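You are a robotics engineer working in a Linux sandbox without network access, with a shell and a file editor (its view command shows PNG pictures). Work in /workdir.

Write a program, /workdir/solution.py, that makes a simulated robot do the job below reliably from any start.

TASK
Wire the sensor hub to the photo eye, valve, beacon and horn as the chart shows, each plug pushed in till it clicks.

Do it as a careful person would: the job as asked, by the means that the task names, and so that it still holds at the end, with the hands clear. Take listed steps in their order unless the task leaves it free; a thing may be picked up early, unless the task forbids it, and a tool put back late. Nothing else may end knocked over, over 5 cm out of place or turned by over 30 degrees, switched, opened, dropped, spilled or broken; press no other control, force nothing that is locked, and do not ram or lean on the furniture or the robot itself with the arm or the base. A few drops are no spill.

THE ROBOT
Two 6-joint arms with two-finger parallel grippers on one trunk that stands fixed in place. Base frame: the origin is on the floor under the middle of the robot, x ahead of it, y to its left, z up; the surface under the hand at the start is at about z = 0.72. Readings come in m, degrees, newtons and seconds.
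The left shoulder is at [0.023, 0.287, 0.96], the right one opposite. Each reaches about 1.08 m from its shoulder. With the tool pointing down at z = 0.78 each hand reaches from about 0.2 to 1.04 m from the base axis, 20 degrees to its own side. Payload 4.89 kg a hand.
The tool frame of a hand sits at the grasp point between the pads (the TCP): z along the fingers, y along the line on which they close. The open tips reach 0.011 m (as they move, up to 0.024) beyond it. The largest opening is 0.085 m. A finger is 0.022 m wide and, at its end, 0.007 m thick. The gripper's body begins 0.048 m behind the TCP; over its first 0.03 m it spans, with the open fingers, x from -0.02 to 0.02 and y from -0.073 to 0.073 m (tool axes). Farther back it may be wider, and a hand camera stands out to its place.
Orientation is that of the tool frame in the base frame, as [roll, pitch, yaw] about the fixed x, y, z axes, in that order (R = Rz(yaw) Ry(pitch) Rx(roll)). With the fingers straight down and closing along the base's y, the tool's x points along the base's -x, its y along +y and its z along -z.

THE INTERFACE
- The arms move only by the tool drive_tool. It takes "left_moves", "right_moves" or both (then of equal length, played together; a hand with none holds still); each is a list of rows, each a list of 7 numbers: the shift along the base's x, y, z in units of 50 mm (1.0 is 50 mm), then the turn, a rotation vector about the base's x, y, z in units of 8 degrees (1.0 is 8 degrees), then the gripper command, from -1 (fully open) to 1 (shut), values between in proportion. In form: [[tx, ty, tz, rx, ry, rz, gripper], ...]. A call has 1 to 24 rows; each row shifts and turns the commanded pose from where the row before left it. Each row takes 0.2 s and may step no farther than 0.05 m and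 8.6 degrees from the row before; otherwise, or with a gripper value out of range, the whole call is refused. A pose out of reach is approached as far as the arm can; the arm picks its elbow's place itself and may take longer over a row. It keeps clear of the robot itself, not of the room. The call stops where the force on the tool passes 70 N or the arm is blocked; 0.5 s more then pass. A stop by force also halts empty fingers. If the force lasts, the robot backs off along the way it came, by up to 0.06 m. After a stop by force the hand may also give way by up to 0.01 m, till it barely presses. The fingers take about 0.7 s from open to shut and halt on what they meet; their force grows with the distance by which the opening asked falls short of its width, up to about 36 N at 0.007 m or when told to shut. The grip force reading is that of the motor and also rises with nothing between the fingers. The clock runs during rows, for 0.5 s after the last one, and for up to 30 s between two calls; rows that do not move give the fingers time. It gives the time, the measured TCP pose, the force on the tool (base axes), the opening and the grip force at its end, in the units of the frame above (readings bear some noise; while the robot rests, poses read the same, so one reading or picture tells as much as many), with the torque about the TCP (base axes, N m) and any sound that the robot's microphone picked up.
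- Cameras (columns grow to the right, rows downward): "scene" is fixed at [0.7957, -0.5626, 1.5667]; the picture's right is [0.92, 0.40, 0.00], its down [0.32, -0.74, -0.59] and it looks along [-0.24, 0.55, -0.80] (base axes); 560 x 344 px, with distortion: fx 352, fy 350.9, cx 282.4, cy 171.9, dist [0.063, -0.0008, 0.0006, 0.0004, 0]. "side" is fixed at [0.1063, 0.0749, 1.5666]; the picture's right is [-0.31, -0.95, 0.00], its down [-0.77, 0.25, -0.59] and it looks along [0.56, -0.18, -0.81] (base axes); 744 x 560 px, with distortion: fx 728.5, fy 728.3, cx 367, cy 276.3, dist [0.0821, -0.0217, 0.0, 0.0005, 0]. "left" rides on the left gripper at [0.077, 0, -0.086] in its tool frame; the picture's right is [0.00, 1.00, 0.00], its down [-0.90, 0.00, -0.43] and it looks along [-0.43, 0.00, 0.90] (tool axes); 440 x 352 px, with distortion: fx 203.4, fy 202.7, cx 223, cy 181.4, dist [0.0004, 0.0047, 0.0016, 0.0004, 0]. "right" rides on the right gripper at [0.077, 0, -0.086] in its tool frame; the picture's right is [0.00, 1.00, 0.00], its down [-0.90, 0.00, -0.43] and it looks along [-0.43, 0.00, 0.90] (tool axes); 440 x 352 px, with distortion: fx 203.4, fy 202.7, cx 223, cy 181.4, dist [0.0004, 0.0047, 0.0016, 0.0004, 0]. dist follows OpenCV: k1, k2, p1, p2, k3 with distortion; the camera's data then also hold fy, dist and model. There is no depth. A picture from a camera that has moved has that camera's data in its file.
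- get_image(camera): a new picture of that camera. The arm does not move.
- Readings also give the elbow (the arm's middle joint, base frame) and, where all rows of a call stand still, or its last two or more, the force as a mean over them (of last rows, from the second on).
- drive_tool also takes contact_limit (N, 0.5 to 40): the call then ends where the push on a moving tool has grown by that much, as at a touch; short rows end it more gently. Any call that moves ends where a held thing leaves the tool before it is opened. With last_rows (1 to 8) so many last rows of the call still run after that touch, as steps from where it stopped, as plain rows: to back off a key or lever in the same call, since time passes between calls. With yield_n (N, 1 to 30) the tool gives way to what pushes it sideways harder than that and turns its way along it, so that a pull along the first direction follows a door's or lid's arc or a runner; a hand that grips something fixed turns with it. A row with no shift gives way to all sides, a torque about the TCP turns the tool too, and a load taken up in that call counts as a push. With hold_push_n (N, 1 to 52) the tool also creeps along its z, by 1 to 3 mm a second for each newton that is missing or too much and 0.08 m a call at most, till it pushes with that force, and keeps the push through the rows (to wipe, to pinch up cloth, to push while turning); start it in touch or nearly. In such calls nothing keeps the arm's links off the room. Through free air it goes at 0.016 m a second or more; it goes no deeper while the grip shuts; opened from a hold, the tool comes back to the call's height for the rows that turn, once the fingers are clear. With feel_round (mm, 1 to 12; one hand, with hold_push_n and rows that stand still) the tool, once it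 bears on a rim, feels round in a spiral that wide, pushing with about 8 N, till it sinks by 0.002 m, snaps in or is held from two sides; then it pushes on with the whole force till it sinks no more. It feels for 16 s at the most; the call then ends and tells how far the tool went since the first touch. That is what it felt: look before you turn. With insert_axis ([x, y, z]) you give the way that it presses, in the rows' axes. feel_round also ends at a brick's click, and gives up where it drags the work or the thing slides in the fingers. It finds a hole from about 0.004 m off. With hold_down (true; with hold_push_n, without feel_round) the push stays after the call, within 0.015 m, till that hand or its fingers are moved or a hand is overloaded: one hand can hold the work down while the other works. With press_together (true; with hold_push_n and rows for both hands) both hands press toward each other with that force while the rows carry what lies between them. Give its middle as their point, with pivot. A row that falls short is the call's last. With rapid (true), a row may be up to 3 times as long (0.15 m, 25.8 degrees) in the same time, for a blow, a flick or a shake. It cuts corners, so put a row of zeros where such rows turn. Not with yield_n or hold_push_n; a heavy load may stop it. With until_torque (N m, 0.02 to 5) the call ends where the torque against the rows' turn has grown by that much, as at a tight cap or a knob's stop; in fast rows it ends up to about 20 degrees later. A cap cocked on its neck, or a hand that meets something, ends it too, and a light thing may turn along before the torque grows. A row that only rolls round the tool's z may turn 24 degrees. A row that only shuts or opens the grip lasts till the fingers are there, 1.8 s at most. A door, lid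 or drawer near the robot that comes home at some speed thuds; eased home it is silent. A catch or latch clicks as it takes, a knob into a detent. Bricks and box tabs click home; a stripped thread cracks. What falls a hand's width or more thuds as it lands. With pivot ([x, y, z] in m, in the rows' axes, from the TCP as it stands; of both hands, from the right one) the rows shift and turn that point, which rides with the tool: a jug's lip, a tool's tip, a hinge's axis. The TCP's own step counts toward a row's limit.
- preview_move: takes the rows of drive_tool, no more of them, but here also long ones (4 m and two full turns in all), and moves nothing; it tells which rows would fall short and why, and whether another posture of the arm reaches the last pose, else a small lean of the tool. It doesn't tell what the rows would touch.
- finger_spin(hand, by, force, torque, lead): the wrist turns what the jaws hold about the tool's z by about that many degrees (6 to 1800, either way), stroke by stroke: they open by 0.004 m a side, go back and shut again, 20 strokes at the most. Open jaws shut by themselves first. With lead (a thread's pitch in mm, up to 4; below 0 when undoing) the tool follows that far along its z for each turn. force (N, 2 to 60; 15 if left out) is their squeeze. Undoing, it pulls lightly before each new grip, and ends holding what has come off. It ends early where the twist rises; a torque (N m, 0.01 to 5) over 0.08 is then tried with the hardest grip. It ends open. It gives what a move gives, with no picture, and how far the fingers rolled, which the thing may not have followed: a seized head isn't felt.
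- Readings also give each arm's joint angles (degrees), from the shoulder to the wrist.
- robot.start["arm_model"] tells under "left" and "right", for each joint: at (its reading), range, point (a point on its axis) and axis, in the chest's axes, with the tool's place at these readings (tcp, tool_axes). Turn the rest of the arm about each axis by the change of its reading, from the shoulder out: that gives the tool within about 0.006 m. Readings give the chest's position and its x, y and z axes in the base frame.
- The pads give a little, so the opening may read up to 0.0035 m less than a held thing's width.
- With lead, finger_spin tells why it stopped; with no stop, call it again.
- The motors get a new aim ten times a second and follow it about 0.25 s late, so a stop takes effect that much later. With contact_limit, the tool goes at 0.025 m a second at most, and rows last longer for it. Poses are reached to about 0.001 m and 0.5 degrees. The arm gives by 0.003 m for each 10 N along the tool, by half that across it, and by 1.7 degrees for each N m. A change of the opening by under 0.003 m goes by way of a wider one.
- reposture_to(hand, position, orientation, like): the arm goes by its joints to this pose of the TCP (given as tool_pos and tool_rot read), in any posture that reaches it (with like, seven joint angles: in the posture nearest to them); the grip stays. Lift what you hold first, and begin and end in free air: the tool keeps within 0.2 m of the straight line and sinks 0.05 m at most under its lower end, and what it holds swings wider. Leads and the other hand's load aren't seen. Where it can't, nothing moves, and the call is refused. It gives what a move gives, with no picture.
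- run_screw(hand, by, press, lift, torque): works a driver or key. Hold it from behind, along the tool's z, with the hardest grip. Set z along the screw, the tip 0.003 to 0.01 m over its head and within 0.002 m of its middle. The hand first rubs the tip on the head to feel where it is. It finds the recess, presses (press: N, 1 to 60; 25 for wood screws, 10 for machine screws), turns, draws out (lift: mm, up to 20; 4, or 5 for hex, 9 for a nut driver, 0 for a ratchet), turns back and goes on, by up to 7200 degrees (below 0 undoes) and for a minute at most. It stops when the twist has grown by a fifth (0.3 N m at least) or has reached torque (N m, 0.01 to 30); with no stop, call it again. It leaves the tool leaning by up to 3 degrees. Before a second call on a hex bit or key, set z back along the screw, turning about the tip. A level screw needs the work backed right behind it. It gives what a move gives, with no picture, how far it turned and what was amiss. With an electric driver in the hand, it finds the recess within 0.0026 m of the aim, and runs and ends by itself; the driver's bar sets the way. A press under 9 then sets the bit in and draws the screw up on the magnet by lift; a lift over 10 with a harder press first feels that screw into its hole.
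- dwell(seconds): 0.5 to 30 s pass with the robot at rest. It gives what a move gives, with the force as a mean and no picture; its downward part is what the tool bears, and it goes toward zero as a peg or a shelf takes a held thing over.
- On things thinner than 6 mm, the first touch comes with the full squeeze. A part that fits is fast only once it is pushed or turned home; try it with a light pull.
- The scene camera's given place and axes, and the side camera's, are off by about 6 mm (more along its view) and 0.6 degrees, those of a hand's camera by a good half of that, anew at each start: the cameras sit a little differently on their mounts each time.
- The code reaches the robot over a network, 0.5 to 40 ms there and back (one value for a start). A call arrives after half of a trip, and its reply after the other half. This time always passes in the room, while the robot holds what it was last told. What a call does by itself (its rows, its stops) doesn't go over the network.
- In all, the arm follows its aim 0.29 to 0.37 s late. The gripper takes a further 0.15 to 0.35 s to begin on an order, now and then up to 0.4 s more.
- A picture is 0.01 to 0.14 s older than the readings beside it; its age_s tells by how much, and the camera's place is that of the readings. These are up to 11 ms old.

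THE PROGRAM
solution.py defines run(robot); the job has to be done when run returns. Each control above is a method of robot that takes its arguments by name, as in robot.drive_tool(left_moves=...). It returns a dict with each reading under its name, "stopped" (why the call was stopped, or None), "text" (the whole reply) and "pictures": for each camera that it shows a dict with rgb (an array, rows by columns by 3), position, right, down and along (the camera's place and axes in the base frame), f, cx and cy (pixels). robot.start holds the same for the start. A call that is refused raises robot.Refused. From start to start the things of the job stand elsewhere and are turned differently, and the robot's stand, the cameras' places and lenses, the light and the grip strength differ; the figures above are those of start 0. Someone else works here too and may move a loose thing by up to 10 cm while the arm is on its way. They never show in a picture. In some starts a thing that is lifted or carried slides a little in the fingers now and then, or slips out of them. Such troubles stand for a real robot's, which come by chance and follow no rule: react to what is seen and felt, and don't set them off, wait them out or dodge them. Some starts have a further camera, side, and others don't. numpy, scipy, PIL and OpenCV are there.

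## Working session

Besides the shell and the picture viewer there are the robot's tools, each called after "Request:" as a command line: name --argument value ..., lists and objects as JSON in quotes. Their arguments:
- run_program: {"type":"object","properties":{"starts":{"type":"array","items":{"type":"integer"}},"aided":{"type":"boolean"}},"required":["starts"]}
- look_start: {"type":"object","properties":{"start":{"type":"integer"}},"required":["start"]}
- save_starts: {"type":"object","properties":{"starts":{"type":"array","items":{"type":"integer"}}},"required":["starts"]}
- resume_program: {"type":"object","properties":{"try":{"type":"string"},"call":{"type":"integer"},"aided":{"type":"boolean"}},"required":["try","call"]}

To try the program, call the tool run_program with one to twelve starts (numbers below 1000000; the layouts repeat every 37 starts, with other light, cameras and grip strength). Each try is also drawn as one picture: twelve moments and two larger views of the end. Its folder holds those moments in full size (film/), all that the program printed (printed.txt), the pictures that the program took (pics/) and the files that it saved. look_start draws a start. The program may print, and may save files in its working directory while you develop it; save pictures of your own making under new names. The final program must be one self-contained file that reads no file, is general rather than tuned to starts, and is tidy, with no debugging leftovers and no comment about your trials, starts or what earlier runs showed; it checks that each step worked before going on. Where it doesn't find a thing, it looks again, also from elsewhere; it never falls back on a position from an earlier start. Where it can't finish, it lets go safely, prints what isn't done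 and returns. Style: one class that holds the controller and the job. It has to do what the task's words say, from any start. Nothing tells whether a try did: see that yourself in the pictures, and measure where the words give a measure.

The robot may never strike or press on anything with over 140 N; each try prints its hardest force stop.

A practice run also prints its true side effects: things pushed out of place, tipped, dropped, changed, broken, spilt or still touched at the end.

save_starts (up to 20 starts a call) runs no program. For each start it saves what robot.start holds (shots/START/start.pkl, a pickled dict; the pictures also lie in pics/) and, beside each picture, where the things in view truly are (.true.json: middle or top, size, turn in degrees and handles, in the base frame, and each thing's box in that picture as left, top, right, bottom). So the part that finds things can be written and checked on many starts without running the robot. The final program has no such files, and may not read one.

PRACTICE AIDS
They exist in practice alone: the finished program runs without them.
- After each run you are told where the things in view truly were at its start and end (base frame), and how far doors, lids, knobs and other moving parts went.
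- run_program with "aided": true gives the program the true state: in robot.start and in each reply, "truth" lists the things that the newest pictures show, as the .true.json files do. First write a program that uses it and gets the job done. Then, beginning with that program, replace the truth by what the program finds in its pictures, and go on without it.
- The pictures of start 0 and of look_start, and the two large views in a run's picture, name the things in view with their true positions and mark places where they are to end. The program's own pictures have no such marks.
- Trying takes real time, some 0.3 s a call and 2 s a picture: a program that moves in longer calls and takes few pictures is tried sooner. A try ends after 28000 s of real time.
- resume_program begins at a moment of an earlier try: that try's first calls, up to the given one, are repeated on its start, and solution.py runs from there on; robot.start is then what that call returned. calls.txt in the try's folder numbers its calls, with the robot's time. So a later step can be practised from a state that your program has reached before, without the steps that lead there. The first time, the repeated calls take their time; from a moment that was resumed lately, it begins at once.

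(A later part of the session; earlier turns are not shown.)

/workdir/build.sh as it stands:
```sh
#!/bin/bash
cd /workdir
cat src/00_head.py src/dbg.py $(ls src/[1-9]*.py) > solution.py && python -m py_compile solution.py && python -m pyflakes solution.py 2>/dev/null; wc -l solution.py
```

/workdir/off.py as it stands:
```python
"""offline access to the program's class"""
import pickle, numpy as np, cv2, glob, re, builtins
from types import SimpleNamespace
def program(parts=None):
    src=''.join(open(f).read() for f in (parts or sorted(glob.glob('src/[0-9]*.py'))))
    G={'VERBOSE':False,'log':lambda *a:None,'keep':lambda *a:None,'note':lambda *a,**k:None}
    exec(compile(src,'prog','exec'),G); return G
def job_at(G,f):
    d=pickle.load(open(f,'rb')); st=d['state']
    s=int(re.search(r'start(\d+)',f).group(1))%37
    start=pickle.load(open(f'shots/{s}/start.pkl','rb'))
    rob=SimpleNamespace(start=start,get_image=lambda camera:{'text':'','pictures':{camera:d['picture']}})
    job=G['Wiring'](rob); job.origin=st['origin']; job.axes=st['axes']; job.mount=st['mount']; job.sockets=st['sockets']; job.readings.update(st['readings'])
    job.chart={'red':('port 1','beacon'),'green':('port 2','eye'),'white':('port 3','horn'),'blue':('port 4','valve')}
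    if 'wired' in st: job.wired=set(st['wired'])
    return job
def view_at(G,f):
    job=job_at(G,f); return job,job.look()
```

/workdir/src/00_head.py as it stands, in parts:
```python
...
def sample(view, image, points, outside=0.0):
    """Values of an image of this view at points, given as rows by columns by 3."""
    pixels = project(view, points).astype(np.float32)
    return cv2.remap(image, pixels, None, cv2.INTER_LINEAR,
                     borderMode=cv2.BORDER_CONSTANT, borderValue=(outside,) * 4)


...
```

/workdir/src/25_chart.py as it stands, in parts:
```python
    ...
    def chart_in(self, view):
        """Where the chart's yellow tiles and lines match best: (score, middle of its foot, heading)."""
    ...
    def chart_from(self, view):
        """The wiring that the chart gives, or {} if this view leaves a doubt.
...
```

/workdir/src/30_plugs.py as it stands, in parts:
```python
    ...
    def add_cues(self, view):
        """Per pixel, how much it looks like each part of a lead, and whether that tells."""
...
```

Request:
run_program --starts '[1118,1145,1127,1144,1141,1111,1113,1124,1130,1115,1136,1140]'

```text
start 1118: the program ran to its end; ended at 46 s after 22 calls; force stops 0; side effects: none; picture: runs/020_start1118/film.png
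truly, at the start (base frame, m): lead with red plugs middle [0.775, -0.118, 0.723]; red plug middle [0.576, -0.016, 0.727], turned -120.0 degrees; red plug middle [0.971, -0.225, 0.727], turned -120.0 degrees; lead with green plugs middle [0.783, -0.16, 0.725]; green plug middle [0.882, -0.362, 0.727], turned -156.0 degrees; green plug middle [0.675, 0.037, 0.727], turned -154.0 degrees; lead with white plugs middle [0.698, -0.012, 0.724]; white plug middle [0.523, 0.123, 0.727], turned 30.0 degrees; white plug middle [0.84, -0.177, 0.728], turned -32.0 degrees; lead with blue plugs middle [0.578, -0.057, 0.723]; blue plug middle [0.74, -0.213, 0.727], turned 47.0 degrees; blue plug middle [0.414, 0.098, 0.727], turned 46.0 degrees; wiring chart middle [0.912, 0.127, 0.853], turned -24.0 degrees; clamp plate middle [0.877, -0.452, 0.726], turned -45.0 degrees
truly, at the end (base frame, m): lead with red plugs middle [0.775, -0.118, 0.723]; red plug middle [0.576, -0.016, 0.727], turned -120.0 degrees; red plug middle [0.971, -0.225, 0.727], turned -120.0 degrees; lead with green plugs middle [0.783, -0.16, 0.725]; green plug middle [0.882, -0.362, 0.727], turned -156.0 degrees; green plug middle [0.675, 0.037, 0.727], turned -154.0 degrees; lead with white plugs middle [0.698, -0.012, 0.724]; white plug middle [0.523, 0.123, 0.727], turned 30.0 degrees; white plug middle [0.84, -0.177, 0.728], turned -32.0 degrees; lead with blue plugs middle [0.578, -0.057, 0.723]; blue plug middle [0.74, -0.213, 0.727], turned 47.0 degrees; blue plug middle [0.414, 0.098, 0.727], turned 46.0 degrees
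{'red': ('port 1', 'beacon'), 'green': ('port 2', 'eye'), 'white': ('port 3', 'horn'), 'blue': ('port 4', 'valve')}
{'red': ('port 1', 'beacon'), 'green': ('port 2', 'eye'), 'white': ('port 3', 'horn'), 'blue': ('port 4', 'valve')}
{'red': ('port 1', 'beacon'), 'green': ('port 2', 'eye'), 'white': ('port 3', 'horn'), 'blue': ('port 4', 'valve')}
{'red': ('port 1', 'beacon'), 'green': ('port 2', 'eye'), 'white': ('port 3', 'horn'), 'blue': ('port 4', 'valve')}
The chart could not be read.
Not done: no plug in eye, valve, port 1, port 2, port 3, port 4, beacon, horn.
setbacks {} clock 46.1 views 10

start 1145: the program ran to its end; ended at 45 s after 22 calls; force stops 0; side effects: none; picture: runs/020_start1145/film.png
truly, at the start (base frame, m): lead with red plugs middle [0.692, 0.069, 0.724]; red plug middle [0.543, 0.237, 0.727], turned 43.0 degrees; red plug middle [0.842, -0.098, 0.727], turned 43.0 degrees; lead with green plugs middle [0.647, -0.137, 0.723]; green plug middle [0.841, -0.25, 0.727], turned 77.0 degrees; green plug middle [0.453, -0.024, 0.727], turned -100.0 degrees; lead with white plugs middle [0.64, 0.033, 0.723]; white plug middle [0.472, 0.183, 0.727], turned 31.0 degrees; white plug middle [0.806, -0.118, 0.727], turned -143.0 degrees; lead with blue plugs middle [0.65, -0.054, 0.726]; blue plug middle [0.858, -0.07, 0.729], turned 61.0 degrees; blue plug middle [0.478, 0.075, 0.727], turned 24.0 degrees; wiring chart middle [0.833, 0.324, 0.853], turned -61.0 degrees; clamp plate middle [0.877, -0.382, 0.726], turned -45.0 degrees
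truly, at the end (base frame, m): lead with red plugs middle [0.692, 0.069, 0.724]; red plug middle [0.543, 0.237, 0.727], turned 43.0 degrees; red plug middle [0.842, -0.098, 0.727], turned 43.0 degrees; lead with green plugs middle [0.647, -0.137, 0.723]; green plug middle [0.841, -0.25, 0.727], turned 77.0 degrees; green plug middle [0.453, -0.024, 0.727], turned -100.0 degrees; lead with white plugs middle [0.64, 0.033, 0.723]; white plug middle [0.472, 0.183, 0.727], turned 31.0 degrees; white plug middle [0.806, -0.118, 0.727], turned -143.0 degrees; lead with blue plugs middle [0.65, -0.054, 0.726]; blue plug middle [0.858, -0.07, 0.729], turned 61.0 degrees; blue plug middle [0.478, 0.075, 0.727], turned 24.0 degrees
{'red': ('port 1', 'beacon'), 'green': ('port 2', 'eye'), 'white': ('port 3', 'horn'), 'blue': ('port 4', 'valve')}
{'red': ('port 1', 'beacon'), 'green': ('port 2', 'eye'), 'white': ('port 3', 'horn'), 'blue': ('port 4', 'valve')}
{'red': ('port 1', 'beacon'), 'green': ('port 2', 'eye'), 'white': ('port 3', 'horn'), 'blue': ('port 4', 'valve')}
{'red': ('port 1', 'beacon'), 'green': ('port 2', 'eye'), 'white': ('port 3', 'horn'), 'blue': ('port 4', 'valve')}
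The chart could not be read.
Not done: no plug in eye, valve, port 1, port 2, port 3, port 4, beacon, horn.
setbacks {} clock 45.1 views 10

start 1127: the program ran to its end; ended at 45 s after 22 calls; force stops 0; side effects: none; picture: runs/020_start1127/film.png
truly, at the start (base frame, m): lead with red plugs middle [0.685, -0.11, 0.725]; red plug middle [0.512, 0.034, 0.727], turned -127.0 degrees; red plug middle [0.86, -0.251, 0.727], turned -126.0 degrees; lead with green plugs middle [0.624, -0.178, 0.723]; green plug middle [0.806, -0.31, 0.727], turned 65.0 degrees; green plug middle [0.441, -0.047, 0.727], turned -115.0 degrees; lead with white plugs middle [0.768, -0.056, 0.723]; white plug middle [0.612, 0.106, 0.727], turned 38.0 degrees; white plug middle [0.923, -0.219, 0.727], turned -155.0 degrees; lead with blue plugs middle [0.608, -0.073, 0.723]; blue plug middle [0.811, -0.171, 0.727], turned 66.0 degrees; blue plug middle [0.419, 0.047, 0.727], turned 51.0 degrees; clamp plate middle [0.877, -0.452, 0.726], turned -45.0 degrees
truly, at the end (base frame, m): lead with red plugs middle [0.685, -0.11, 0.725]; red plug middle [0.512, 0.034, 0.727], turned -127.0 degrees; red plug middle [0.86, -0.251, 0.727], turned -126.0 degrees; lead with green plugs middle [0.624, -0.178, 0.723]; green plug middle [0.806, -0.31, 0.727], turned 65.0 degrees; green plug middle [0.441, -0.047, 0.727], turned -115.0 degrees; lead with white plugs middle [0.768, -0.056, 0.723]; white plug middle [0.612, 0.106, 0.727], turned 38.0 degrees; white plug middle [0.923, -0.219, 0.727], turned -155.0 degrees; lead with blue plugs middle [0.608, -0.073, 0.723]; blue plug middle [0.811, -0.171, 0.727], turned 66.0 degrees; blue plug middle [0.419,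 0.047, 0.727], turned 51.0 degrees
{'red': ('port 1', 'beacon'), 'green': ('port 2', 'eye'), 'white': ('port 3', 'horn'), 'blue': ('port 4', 'valve')}
{'red': ('port 1', 'beacon'), 'green': ('port 2', 'eye'), 'white': ('port 3', 'horn'), 'blue': ('port 4', 'valve')}
{'red': ('port 1', 'beacon'), 'green': ('port 2', 'eye'), 'white': ('port 3', 'horn'), 'blue': ('port 4', 'valve')}
{'red': ('port 1', 'beacon'), 'green': ('port 2', 'eye'), 'white': ('port 3', 'horn'), 'blue': ('port 4', 'valve')}
The chart could not be read.
Not done: no plug in eye, valve, port 1, port 2, port 3, port 4, beacon, horn.
setbacks {} clock 44.8 views 10

start 1144: the program ran to its end; ended at 46 s after 22 calls; force stops 0; side effects: none; picture: runs/020_start1144/film.png
truly, at the start (base frame, m): lead with red plugs middle [0.676, -0.139, 0.724]; red plug middle [0.524, 0.023, 0.727], turned -135.0 degrees; red plug middle [0.858, -0.266, 0.727], turned -117.0 degrees; lead with green plugs middle [0.632, -0.151, 0.723]; green plug middle [0.8, -0.3, 0.727], turned 58.0 degrees; green plug middle [0.462, -0.003, 0.727], turned -119.0 degrees; lead with white plugs middle [0.665, 0.02, 0.723]; white plug middle [0.521, 0.191, 0.727], turned 34.0 degrees; white plug middle [0.809, -0.153, 0.727], turned -158.0 degrees; lead with blue plugs middle [0.574, -0.03, 0.726]; blue plug middle [0.684, -0.225, 0.728], turned 16.0 degrees; blue plug middle [0.45, 0.158, 0.727], turned 36.0 degrees; wiring chart middle [0.938, 0.115, 0.853], turned -47.0 degrees
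truly, at the end (base frame, m): lead with red plugs middle [0.676, -0.139, 0.724]; red plug middle [0.524, 0.023, 0.727], turned -135.0 degrees; red plug middle [0.858, -0.266, 0.727], turned -117.0 degrees; lead with green plugs middle [0.632, -0.151, 0.723]; green plug middle [0.8, -0.3, 0.727], turned 58.0 degrees; green plug middle [0.462, -0.003, 0.727], turned -119.0 degrees; lead with white plugs middle [0.665, 0.02, 0.723]; white plug middle [0.521, 0.191, 0.727], turned 34.0 degrees; white plug middle [0.809, -0.153, 0.727], turned -158.0 degrees; lead with blue plugs middle [0.574, -0.03, 0.726]; blue plug middle [0.684, -0.225, 0.728], turned 16.0 degrees; blue plug middle [0.45, 0.158, 0.727], turned 36.0 degrees
{'red': ('port 1', 'beacon'), 'green': ('port 2', 'eye'), 'white': ('port 3', 'horn'), 'blue': ('port 4', 'valve')}
{'red': ('port 1', 'beacon'), 'green': ('port 2', 'eye'), 'white': ('port 3', 'horn'), 'blue': ('port 4', 'valve')}
{'red': ('port 1', 'beacon'), 'green': ('port 2', 'eye'), 'white': ('port 3', 'horn'), 'blue': ('port 4', 'valve')}
{'red': ('port 1', 'beacon'), 'green': ('port 2', 'eye'), 'white': ('port 3', 'horn'), 'blue': ('port 4', 'valve')}
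The chart could not be read.
Not done: no plug in eye, valve, port 1, port 2, port 3, port 4, beacon, horn.
setbacks {} clock 45.7 views 10

start 1141: the program ran to its end; ended at 47 s after 22 calls; force stops 0; side effects: none; picture: runs/020_start1141/film.png
truly, at the start (base frame, m): lead with red plugs middle [0.745, 0.092, 0.725]; red plug middle [0.635, 0.287, 0.727], turned 37.0 degrees; red plug middle [0.866, -0.098, 0.727], turned 37.0 degrees; lead with green plugs middle [0.666, -0.04, 0.723]; green plug middle [0.819, -0.205, 0.727], turned 53.0 degrees; green plug middle [0.512, 0.124, 0.727], turned -126.0 degrees; lead with white plugs middle [0.695, 0.163, 0.723]; white plug middle [0.52, 0.302, 0.727], turned -101.0 degrees; white plug middle [0.867, 0.018, 0.727], turned -138.0 degrees; lead with blue plugs middle [0.723, 0.175, 0.725]; blue plug middle [0.842, -0.013, 0.727], turned 22.0 degrees; blue plug middle [0.574, 0.341, 0.727], turned 42.0 degrees; wiring chart middle [0.815, 0.396, 0.853], turned -40.0 degrees; clamp plate middle [0.912, -0.276, 0.726], turned -45.0 degrees
truly, at the end (base frame, m): lead with red plugs middle [0.745, 0.092, 0.725]; red plug middle [0.635, 0.287, 0.727], turned 37.0 degrees; red plug middle [0.866, -0.098, 0.727], turned 37.0 degrees; lead with green plugs middle [0.666, -0.04, 0.723]; green plug middle [0.819, -0.205, 0.727], turned 53.0 degrees; green plug middle [0.512, 0.124, 0.727], turned -126.0 degrees; lead with white plugs middle [0.695, 0.163, 0.723]; white plug middle [0.52, 0.302, 0.727], turned -101.0 degrees; white plug middle [0.867, 0.018, 0.727], turned -138.0 degrees; lead with blue plugs middle [0.723, 0.175, 0.725]; blue plug middle [0.842, -0.013, 0.727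], turned 22.0 degrees; blue plug middle [0.574, 0.341, 0.727], turned 42.0 degrees
{'red': ('port 1', 'beacon'), 'green': ('port 2', 'eye'), 'white': ('port 3', 'horn'), 'blue': ('port 4', 'valve')}
{'red': ('port 1', 'beacon'), 'green': ('port 2', 'eye'), 'white': ('port 3', 'horn'), 'blue': ('port 4', 'valve')}
{'red': ('port 1', 'beacon'), 'green': ('port 2', 'eye'), 'white': ('port 3', 'horn'), 'blue': ('port 4', 'valve')}
{'red': ('port 1', 'beacon'), 'green': ('port 2', 'eye'), 'white': ('port 3', 'horn'), 'blue': ('port 4', 'valve')}
The chart could not be read.
Not done: no plug in eye, valve, port 1, port 2, port 3, port 4, beacon, horn.
setbacks {} clock 46.6 views 10

start 1111: the program ran to its end; ended at 45 s after 22 calls; force stops 0; side effects: none; picture: runs/020_start1111/film.png
truly, at the start (base frame, m): lead with red plugs middle [0.782, -0.01, 0.723]; red plug middle [0.638, 0.163, 0.727], turned -138.0 degrees; red plug middle [0.933, -0.176, 0.727], turned -134.0 degrees; lead with green plugs middle [0.762, -0.079, 0.723]; green plug middle [0.916, -0.242, 0.727], turned 54.0 degrees; green plug middle [0.607, 0.084, 0.727], turned -126.0 degrees; lead with white plugs middle [0.839, 0.035, 0.723]; white plug middle [0.668, 0.18, 0.727], turned 42.0 degrees; white plug middle [1.01, -0.111, 0.727], turned -143.0 degrees; lead with blue plugs middle [0.684, 0.059, 0.723]; blue plug middle [0.822, -0.118, 0.727], turned 67.0 degrees; blue plug middle [0.544, 0.235, 0.727], turned -1.0 degrees; wiring chart middle [0.955, 0.36, 0.853], turned -52.0 degrees
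truly, at the end (base frame, m): lead with red plugs middle [0.782, -0.01, 0.723]; red plug middle [0.638, 0.163, 0.727], turned -138.0 degrees; red plug middle [0.933, -0.176, 0.727], turned -134.0 degrees; lead with green plugs middle [0.762, -0.079, 0.723]; green plug middle [0.916, -0.242, 0.727], turned 54.0 degrees; green plug middle [0.607, 0.084, 0.727], turned -126.0 degrees; lead with white plugs middle [0.839, 0.035, 0.723]; white plug middle [0.668, 0.18, 0.727], turned 42.0 degrees; white plug middle [1.01, -0.111, 0.727], turned -143.0 degrees; lead with blue plugs middle [0.684, 0.059, 0.723]; blue plug middle [0.822, -0.118, 0.727], turned 67.0 degrees; blue plug middle [0.544, 0.235, 0.727], turned -1.0 degrees
{'red': ('port 1', 'beacon'), 'green': ('port 2', 'eye'), 'white': ('port 3', 'horn'), 'blue': ('port 4', 'valve')}
{'red': ('port 1', 'beacon'), 'green': ('port 2', 'eye'), 'white': ('port 3', 'horn'), 'blue': ('port 4', 'valve')}
{'red': ('port 1', 'beacon'), 'green': ('port 2', 'eye'), 'white': ('port 3', 'horn'), 'blue': ('port 4', 'valve')}
{'red': ('port 1', 'beacon'), 'green': ('port 2', 'eye'), 'white': ('port 3', 'horn'), 'blue': ('port 4', 'valve')}
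The chart could not be read.
Not done: no plug in eye, valve, port 1, port 2, port 3, port 4, beacon, horn.
setbacks {} clock 44.9 views 10

start 1113: the program ran to its end; ended at 47 s after 22 calls; force stops 0; side effects: none; picture: runs/020_start1113/film.png
truly, at the start (base frame, m): lead with red plugs middle [0.734, 0.081, 0.723]; red plug middle [0.511, 0.103, 0.727], turned -84.0 degrees; red plug middle [0.958, 0.058, 0.727], turned -100.0 degrees; lead with green plugs middle [0.664, -0.057, 0.723]; green plug middle [0.889, -0.061, 0.727], turned 99.0 degrees; green plug middle [0.439, -0.054, 0.727], turned -80.0 degrees; lead with white plugs middle [0.623, 0.142, 0.723]; white plug middle [0.399, 0.136, 0.727], turned 87.0 degrees; white plug middle [0.848, 0.147, 0.727], turned -139.0 degrees; lead with blue plugs middle [0.569, -0.007, 0.723]; blue plug middle [0.793, 0.008, 0.727], turned 95.0 degrees; blue plug middle [0.344, -0.024, 0.727], turned 93.0 degrees; wiring chart middle [0.585, 0.417, 0.853], turned 13.0 degrees
truly, at the end (base frame, m): lead with red plugs middle [0.734, 0.081, 0.723]; red plug middle [0.511, 0.103, 0.727], turned -84.0 degrees; red plug middle [0.958, 0.058, 0.727], turned -100.0 degrees; lead with green plugs middle [0.664, -0.057, 0.723]; green plug middle [0.889, -0.061, 0.727], turned 99.0 degrees; green plug middle [0.439, -0.054, 0.727], turned -80.0 degrees; lead with white plugs middle [0.623, 0.142, 0.723]; white plug middle [0.399, 0.136, 0.727], turned 87.0 degrees; white plug middle [0.848, 0.147, 0.727], turned -139.0 degrees; lead with blue plugs middle [0.569, -0.007, 0.723]; blue plug middle [0.793, 0.008, 0.727], turned 95.0 degrees; blue plug middle [0.344, -0.024,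 0.727], turned 93.0 degrees
{'red': ('port 1', 'beacon'), 'green': ('port 2', 'eye'), 'white': ('port 3', 'horn'), 'blue': ('port 4', 'valve')}
{'red': ('port 1', 'beacon'), 'green': ('port 2', 'eye'), 'white': ('port 3', 'horn'), 'blue': ('port 4', 'valve')}
{'red': ('port 1', 'beacon'), 'green': ('port 2', 'eye'), 'white': ('port 3', 'horn'), 'blue': ('port 4', 'valve')}
{'red': ('port 1', 'beacon'), 'green': ('port 2', 'eye'), 'white': ('port 3', 'horn'), 'blue': ('port 4', 'valve')}
The chart could not be read.
Not done: no plug in eye, valve, port 1, port 2, port 3, port 4, beacon, horn.
setbacks {} clock 47.4 views 10

start 1124: the program ran to its end; ended at 44 s after 22 calls; force stops 0; side effects: none; picture: runs/020_start1124/film.png
truly, at the start (base frame, m): lead with red plugs middle [0.823, 0.005, 0.725]; red plug middle [0.715, 0.203, 0.727], turned 29.0 degrees; red plug middle [0.937, -0.188, 0.727], turned 30.0 degrees; lead with green plugs middle [0.684, -0.041, 0.723]; green plug middle [0.842, -0.201, 0.727], turned 55.0 degrees; green plug middle [0.526, 0.119, 0.727], turned -124.0 degrees; lead with white plugs middle [0.721, 0.132, 0.723]; white plug middle [0.547, 0.273, 0.727], turned 26.0 degrees; white plug middle [0.896, -0.01, 0.727], turned -162.0 degrees; lead with blue plugs middle [0.716, 0.111, 0.725]; blue plug middle [0.817, -0.088, 0.727], turned -150.0 degrees; blue plug middle [0.605, 0.306, 0.727], turned -143.0 degrees
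truly, at the end (base frame, m): lead with red plugs middle [0.823, 0.005, 0.725]; red plug middle [0.715, 0.203, 0.727], turned 29.0 degrees; red plug middle [0.937, -0.188, 0.727], turned 30.0 degrees; lead with green plugs middle [0.684, -0.041, 0.723]; green plug middle [0.842, -0.201, 0.727], turned 55.0 degrees; green plug middle [0.526, 0.119, 0.727], turned -124.0 degrees; lead with white plugs middle [0.721, 0.132, 0.723]; white plug middle [0.547, 0.273, 0.727], turned 26.0 degrees; white plug middle [0.896, -0.01, 0.727], turned -162.0 degrees; lead with blue plugs middle [0.716, 0.111, 0.725]; blue plug middle [0.817, -0.088, 0.727], turned -150.0 degrees; blue plug middle [0.605, 0.306, 0.727], turned -143.0 degrees
{'red': ('port 1', 'beacon'), 'green': ('port 2', 'eye'), 'white': ('port 3', 'horn'), 'blue': ('port 4', 'valve')}
{'red': ('port 1', 'beacon'), 'green': ('port 2', 'eye'), 'white': ('port 3', 'horn'), 'blue': ('port 4', 'valve')}
{'red': ('port 1', 'beacon'), 'green': ('port 2', 'eye'), 'white': ('port 3', 'horn'), 'blue': ('port 4', 'valve')}
{'red': ('port 1', 'beacon'), 'green': ('port 2', 'eye'), 'white': ('port 3', 'horn'), 'blue': ('port 4', 'valve')}
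The chart could not be read.
Not done: no plug in eye, valve, port 1, port 2, port 3, port 4, beacon, horn.
setbacks {} clock 44.1 views 10

start 1130: the program ran to its end; ended at 46 s after 22 calls; force stops 0; side effects: none; picture: runs/020_start1130/film.png
truly, at the start (base frame, m): lead with red plugs middle [0.692, -0.402, 0.723]; red plug middle [0.685, -0.177, 0.727], turned -15.0 degrees; red plug middle [0.698, -0.627, 0.727], turned 178.0 degrees; lead with green plugs middle [0.64, -0.485, 0.723]; green plug middle [0.589, -0.703, 0.727], turned 20.0 degrees; green plug middle [0.7, -0.268, 0.727], turned 148.0 degrees; lead with white plugs middle [0.613, -0.374, 0.724]; white plug middle [0.598, -0.151, 0.727], turned 3.0 degrees; white plug middle [0.659, -0.594, 0.728], turned 10.0 degrees; lead with blue plugs middle [0.521, -0.472, 0.723]; blue plug middle [0.478, -0.692, 0.727], turned -10.0 degrees; blue plug middle [0.563, -0.251, 0.727], turned -12.0 degrees
truly, at the end (base frame, m): lead with red plugs middle [0.692, -0.402, 0.723]; red plug middle [0.685, -0.177, 0.727], turned -15.0 degrees; red plug middle [0.698, -0.627, 0.727], turned 178.0 degrees; lead with green plugs middle [0.64, -0.485, 0.723]; green plug middle [0.589, -0.703, 0.727], turned 20.0 degrees; green plug middle [0.7, -0.268, 0.727], turned 148.0 degrees; lead with white plugs middle [0.613, -0.374, 0.724]; white plug middle [0.598, -0.151, 0.727], turned 3.0 degrees; white plug middle [0.659, -0.594, 0.728], turned 10.0 degrees; lead with blue plugs middle [0.521, -0.472, 0.723]; blue plug middle [0.478, -0.692, 0.727], turned -10.0 degrees; blue plug middle [0.563, -0.251, 0.727], turned -12.0 degrees
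{'red': ('port 1', 'beacon'), 'green': ('port 2', 'eye'), 'white': ('port 3', 'horn'), 'blue': ('port 4', 'valve')}
{'red': ('port 1', 'beacon'), 'green': ('port 2', 'eye'), 'white': ('port 3', 'horn'), 'blue': ('port 4', 'valve')}
{'red': ('port 1', 'beacon'), 'green': ('port 2', 'eye'), 'white': ('port 3', 'horn'), 'blue': ('port 4', 'valve')}
{'red': ('port 1', 'beacon'), 'green': ('port 2', 'eye'), 'white': ('port 3', 'horn'), 'blue': ('port 4', 'valve')}
The chart could not be read.
Not done: no plug in eye, valve, port 1, port 2, port 3, port 4, beacon, horn.
setbacks {} clock 46.5 views 10

start 1115: the program ran to its end; ended at 46 s after 22 calls; force stops 0; side effects: none; picture: runs/020_start1115/film.png
truly, at the start (base frame, m): lead with red plugs middle [0.718, 0.081, 0.723]; red plug middle [0.556, 0.236, 0.727], turned -123.0 degrees; red plug middle [0.881, -0.075, 0.727], turned -137.0 degrees; lead with green plugs middle [0.739, -0.081, 0.724]; green plug middle [0.917, -0.216, 0.727], turned 55.0 degrees; green plug middle [0.556, 0.048, 0.728], turned 71.0 degrees; lead with white plugs middle [0.774, -0.006, 0.723]; white plug middle [0.607, 0.144, 0.727], turned 43.0 degrees; white plug middle [0.94, -0.158, 0.727], turned -170.0 degrees; lead with blue plugs middle [0.645, -0.045, 0.723]; blue plug middle [0.775, -0.229, 0.727], turned 36.0 degrees; blue plug middle [0.515, 0.138, 0.727], turned 35.0 degrees; wiring chart middle [0.955, 0.181, 0.853], turned -47.0 degrees; clamp plate middle [0.948, -0.382, 0.726], turned -45.0 degrees
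truly, at the end (base frame, m): lead with red plugs middle [0.718, 0.081, 0.723]; red plug middle [0.556, 0.236, 0.727], turned -123.0 degrees; red plug middle [0.881, -0.075, 0.727], turned -137.0 degrees; lead with green plugs middle [0.739, -0.081, 0.724]; green plug middle [0.917, -0.216, 0.727], turned 55.0 degrees; green plug middle [0.556, 0.048, 0.728], turned 71.0 degrees; lead with white plugs middle [0.774, -0.006, 0.723]; white plug middle [0.607, 0.144, 0.727], turned 43.0 degrees; white plug middle [0.94, -0.158, 0.727], turned -170.0 degrees; lead with blue plugs middle [0.645, -0.045, 0.723]; blue plug middle [0.775, -0.229, 0.727], turned 36.0 degrees; blue plug middle [0.515, 0.138, 0.727], turned 35.0 degrees
{'red': ('port 1', 'beacon'), 'green': ('port 2', 'eye'), 'white': ('port 3', 'horn'), 'blue': ('port 4', 'valve')}
{'red': ('port 1', 'beacon'), 'green': ('port 2', 'eye'), 'white': ('port 3', 'horn'), 'blue': ('port 4', 'valve')}
{'red': ('port 1', 'beacon'), 'green': ('port 2', 'eye'), 'white': ('port 3', 'horn'), 'blue': ('port 4', 'valve')}
{'red': ('port 1', 'beacon'), 'green': ('port 2', 'eye'), 'white': ('port 3', 'horn'), 'blue': ('port 4', 'valve')}
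The chart could not be read.
Not done: no plug in eye, valve, port 1, port 2, port 3, port 4, beacon, horn.
setbacks {} clock 46.2 views 10

start 1136: the program ran to its end; ended at 47 s after 22 calls; force stops 0; side effects: none; picture: runs/020_start1136/film.png
truly, at the start (base frame, m): lead with red plugs middle [0.719, 0.078, 0.724]; red plug middle [0.497, 0.115, 0.727], turned -107.0 degrees; red plug middle [0.94, 0.041, 0.727], turned -100.0 degrees; lead with green plugs middle [0.563, -0.038, 0.723]; green plug middle [0.787, -0.023, 0.727], turned -91.0 degrees; green plug middle [0.339, -0.038, 0.727], turned -100.0 degrees; lead with white plugs middle [0.649, 0.119, 0.723]; white plug middle [0.425, 0.102, 0.727], turned 90.0 degrees; white plug middle [0.873, 0.136, 0.727], turned -120.0 degrees; lead with blue plugs middle [0.631, -0.03, 0.725]; blue plug middle [0.851, -0.079, 0.727], turned 79.0 degrees; blue plug middle [0.411, 0.012, 0.727], turned 80.0 degrees; wiring chart middle [0.55, 0.368, 0.853], turned 7.0 degrees
truly, at the end (base frame, m): lead with red plugs middle [0.719, 0.078, 0.724]; red plug middle [0.497, 0.115, 0.727], turned -107.0 degrees; red plug middle [0.94, 0.041, 0.727], turned -100.0 degrees; lead with green plugs middle [0.563, -0.038, 0.723]; green plug middle [0.787, -0.023, 0.727], turned -91.0 degrees; green plug middle [0.339, -0.038, 0.727], turned -100.0 degrees; lead with white plugs middle [0.649, 0.119, 0.723]; white plug middle [0.425, 0.102, 0.727], turned 90.0 degrees; white plug middle [0.873, 0.136, 0.727], turned -120.0 degrees; lead with blue plugs middle [0.631, -0.03, 0.725]; blue plug middle [0.851, -0.079, 0.727], turned 79.0 degrees; blue plug middle [0.411, 0.012,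 0.727], turned 80.0 degrees; wiring chart middle [0.55, 0.368, 0.853], turned 7.0 degrees
{'red': ('port 1', 'beacon'), 'green': ('port 2', 'eye'), 'white': ('port 3', 'horn'), 'blue': ('port 4', 'valve')}
{'red': ('port 1', 'beacon'), 'green': ('port 2', 'eye'), 'white': ('port 3', 'horn'), 'blue': ('port 4', 'valve')}
{'red': ('port 1', 'beacon'), 'green': ('port 2', 'eye'), 'white': ('port 3', 'horn'), 'blue': ('port 4', 'valve')}
{'red': ('port 1', 'beacon'), 'green': ('port 2', 'eye'), 'white': ('port 3', 'horn'), 'blue': ('port 4', 'valve')}
The chart could not be read.
Not done: no plug in eye, valve, port 1, port 2, port 3, port 4, beacon, horn.
setbacks {} clock 46.5 views 10

start 1140: the program ran to its end; ended at 46 s after 22 calls; force stops 0; side effects: none; picture: runs/020_start1140/film.png
truly, at the start (base frame, m): lead with red plugs middle [0.789, 0.09, 0.723]; red plug middle [0.626, 0.245, 0.727], turned -117.0 degrees; red plug middle [0.951, -0.066, 0.727], turned -138.0 degrees; lead with green plugs middle [0.621, 0.01, 0.723]; green plug middle [0.758, -0.167, 0.727], turned 48.0 degrees; green plug middle [0.482, 0.187, 0.727], turned -131.0 degrees; lead with white plugs middle [0.754, 0.061, 0.723]; white plug middle [0.591, 0.215, 0.727], turned 36.0 degrees; white plug middle [0.914, -0.097, 0.727], turned -142.0 degrees; lead with blue plugs middle [0.687, 0.105, 0.725]; blue plug middle [0.806, -0.085, 0.727], turned -147.0 degrees; blue plug middle [0.558, 0.289, 0.727], turned -140.0 degrees; wiring chart middle [0.987, 0.269, 0.853], turned -36.0 degrees
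truly, at the end (base frame, m): lead with red plugs middle [0.789, 0.09, 0.723]; red plug middle [0.626, 0.245, 0.727], turned -117.0 degrees; red plug middle [0.951, -0.066, 0.727], turned -138.0 degrees; lead with green plugs middle [0.621, 0.01, 0.723]; green plug middle [0.758, -0.167, 0.727], turned 48.0 degrees; green plug middle [0.482, 0.187, 0.727], turned -131.0 degrees; lead with white plugs middle [0.754, 0.061, 0.723]; white plug middle [0.591, 0.215, 0.727], turned 36.0 degrees; white plug middle [0.914, -0.097, 0.727], turned -142.0 degrees; lead with blue plugs middle [0.687, 0.105, 0.725]; blue plug middle [0.806, -0.085, 0.727], turned -147.0 degrees; blue plug middle [0.558, 0.289, 0.727], turned -140.0 degrees
{'red': ('port 1', 'beacon'), 'green': ('port 2', 'eye'), 'white': ('port 3', 'horn'), 'blue': ('port 4', 'valve')}
{'red': ('port 1', 'beacon'), 'green': ('port 2', 'eye'), 'white': ('port 3', 'horn'), 'blue': ('port 4', 'valve')}
{'red': ('port 1', 'beacon'), 'green': ('port 2', 'eye'), 'white': ('port 3', 'horn'), 'blue': ('port 4', 'valve')}
{'red': ('port 1', 'beacon'), 'green': ('port 2', 'eye'), 'white': ('port 3', 'horn'), 'blue': ('port 4', 'valve')}
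The chart could not be read.
Not done: no plug in eye, valve, port 1, port 2, port 3, port 4, beacon, horn.
setbacks {} clock 46.4 views 10
```

```bash
cd /workdir && ./build.sh && for r in runs/020_*; do grep -h "^chart" $r/log.txt | sed "s/\['red', 'green', 'white', 'blue'\]//; s/('beacon', 'eye', 'horn', 'valve')//" | awk -v r=${r#runs/020_} '{printf "%s | ", (NR==1? r" "$0 : $2" "$(NF-1)" "$NF)} END{print ""}'; done
cat > t_chart5.py <<'E'
from off import *
import random,time
G=program(); np.set_printoptions(precision=1,suppress=True)
rows=list(G['CHART_ROWS'].values()); names=['beacon','eye','horn','valve']; cols=['red','green','white','blue']
ok=bad=none=0
for r in sorted(glob.glob('runs/020_*')):
  for k in (7,8,9,10):
    job,v=view_at(G,f'{r}/view{k:03d}.pkl')
    t=time.time(); sc,foot,h=job.chart_in(v); dt=time.time()-t
    face=np.array([G['direction'](h),G['direction'](h+90,59.5)]); n=np.cross(*face)
    H,W=v.rgb.shape[:2]; px=np.stack(np.meshgrid(np.arange(W),np.arange(H)),-1).reshape(-1,2)
    rays=G['rays_of'](v,px); P=v.position+rays*((foot-v.position)@n/(rays@n))[:,None]; uv=((P-foot)@face.T).reshape(H,W,2)
    hidden=G['silhouette'](v,[G['corners'](b) for nme in (*names,'hub') for b in G['FITTINGS'][nme]])
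    _,v0=view_at(G,f'{r}/view008.pkl'); 
    for _ in range(2):
        pn=random.sample(range(4),4); pc=random.sample(range(4),4); uv2=uv.copy(); m=np.zeros((H,W),bool)
        for i,row in enumerate(rows):
            band=(uv[...,1]>row-0.02)&(uv[...,1]<row+0.03)
            a=band&(uv[...,0]>0.082)&(uv[...,0]<0.2); b=band&(uv[...,0]>-0.125)&(uv[...,0]<=0.082)
            uv2[a,1]+=rows[pn[i]]-row; uv2[b,1]+=rows[pc[i]]-row; m|=a|b
        pts=foot+uv2@face
        src=G['sample'](v,v.rgb,pts); srch=G['sample'](v,hidden.astype(np.float32),pts)>0
        if (srch&m&(hidden==0)).sum()>150: continue
        rgb=np.where((m&(hidden==0)&(v.clear>0))[...,None],src,v.rgb)
        w=SimpleNamespace(**vars(v)); w.rgb=rgb; job.add_cues(w)
        got=job.chart_from(w); want={cols[pc[i]]:(f'port {i+1}',names[pn[i]]) for i in range(4)}
        if got==want: ok+=1
        elif not got: none+=1; print('none',r,k)
        else: bad+=1; print('BAD',r,k,got,want)
print(ok,none,bad,dt)
cv2.imwrite('/tmp/a.png',cv2.resize(np.hstack([v.rgb,rgb])[::-1,::-1,::-1],None,fx=1.7,fy=1.7))
E
python t_chart5.py
```

```text
1564 solution.py
start1111 chart 0.88 [-92.  164.6   0. ] -7.25   2.2 18.3 | 0.87 1.7 17.9 | 0.6 11.4 23.6 | 0.59 3.3 18.7 | 
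start1113 chart 0.82 [-43.3 154.    0. ] 12.75   3.8 19.6 | 0.72 7.8 21.1 | 0.55 3.5 19.8 | 0.48 6.6 21.1 | 
start1115 chart 0.95 [44.  87.9  0. ] -1.75   2.2 19.0 | 0.8 4.4 20.3 | 0.83 3.4 21.4 | 0.64 3.5 19.8 | 
start1118 chart 0.94 [ 90.1 126.7   0. ] 20.5   2.8 18.2 | 0.73 4.7 19.5 | 0.9 1.9 18.4 | 0.7 5.0 20.4 | 
start1124 chart 0.74 [ 60.  152.1   0. ] -7.0   4.4 20.7 | 0.57 10.5 22.7 | 0.52 4.0 20.9 | 0.42 8.7 23.7 | 
start1127 chart 0.86 [ 52.  189.3   0. ] -2.25   2.5 19.0 | 0.71 3.9 19.2 | 0.67 5.0 20.0 | 0.51 2.6 18.7 | 
start1130 chart 0.9 [-38.6 150.    0. ] -17.25   0.5 17.9 | 0.89 7.1 21.4 | 0.66 3.2 19.2 | 0.52 1.5 18.4 | 
start1136 chart 0.94 [-88.7 103.4   0. ] 6.75   3.5 18.8 | 0.86 4.7 20.0 | 0.7 3.4 18.8 | 0.64 2.4 19.0 | 
start1140 chart 0.89 [ 24.  124.6   0. ] 9.5   3.9 19.7 | 0.74 11.1 25.2 | 0.7 6.5 21.8 | 0.56 6.4 21.1 | 
start1141 chart 0.93 [-96.   92.6   0. ] 4.75   6.2 22.5 | 0.83 9.1 23.6 | 0.67 2.5 19.4 | 0.59 3.8 19.4 | 
start1144 chart 0.95 [78.1 79.4  0. ] -1.75   3.3 19.4 | 0.89 6.4 20.9 | 0.93 0.2 18.2 | 0.82 0.8 17.9 | 
start1145 chart 0.85 [-119.3  157.3    0. ] -16.75   4.4 19.1 | 0.87 2.4 18.6 | 0.51 7.1 20.6 | 0.51 4.7 19.7 | 
94 0 0 2.370516538619995
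```

View /tmp/a.png

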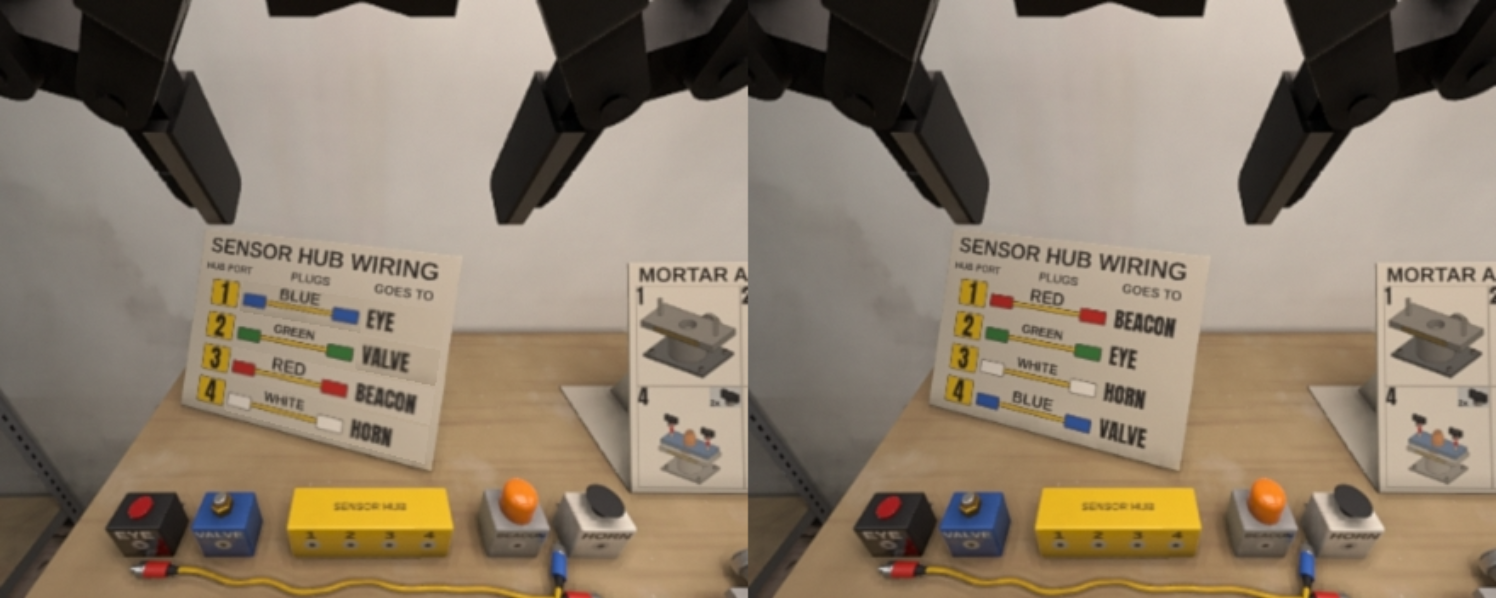

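```bash
cd /workdir && cat > final.sh <<'E'
#!/bin/bash
cd /workdir
cat src/00_head.py $(ls src/[1-9]*.py) | grep -v '#DBG' | cat -s | python -c "
import sys,re
s=sys.stdin.read()
s=re.sub(r'\n\n(def |class |@lru)',r'\n\n\n\1',s)
sys.stdout.write(s.rstrip()+'\n')" > ${1:-solution.py}
python -m py_compile ${1:-solution.py}; python -m pyflakes ${1:-solution.py}; wc -l ${1:-solution.py}
E
chmod +x final.sh; ./final.sh /tmp/clean.py; awk 'length>110' /tmp/clean.py | wc -l;  awk 'length>118{print NR": "length}' /tmp/clean.py; python -m pycodestyle --max-line-length=120 /tmp/clean.py | head; grep -n -E "\blog\(|\bnote\(|\bkeep\(|VERBOSE|summary" /tmp/clean.py; ./build.sh
```

```text
1500 /tmp/clean.py
18
609: 119
1042: 120
1370: 127
440:        red, green, blue = np.log(rgb / cast).transpose(2, 0, 1)
476:        grey = np.log(sample(view, view.rgb.astype(np.float32).mean(axis=2), points) + 8)
594:        levels = np.log(view.rgb.astype(np.float32) + 4)
630:        red, green, blue = np.log(rgb / wood + 0.04).transpose(2, 0, 1)
1564 solution.py
python3.13: No module named pyflakes
python3.13: No module named pycodestyle
```

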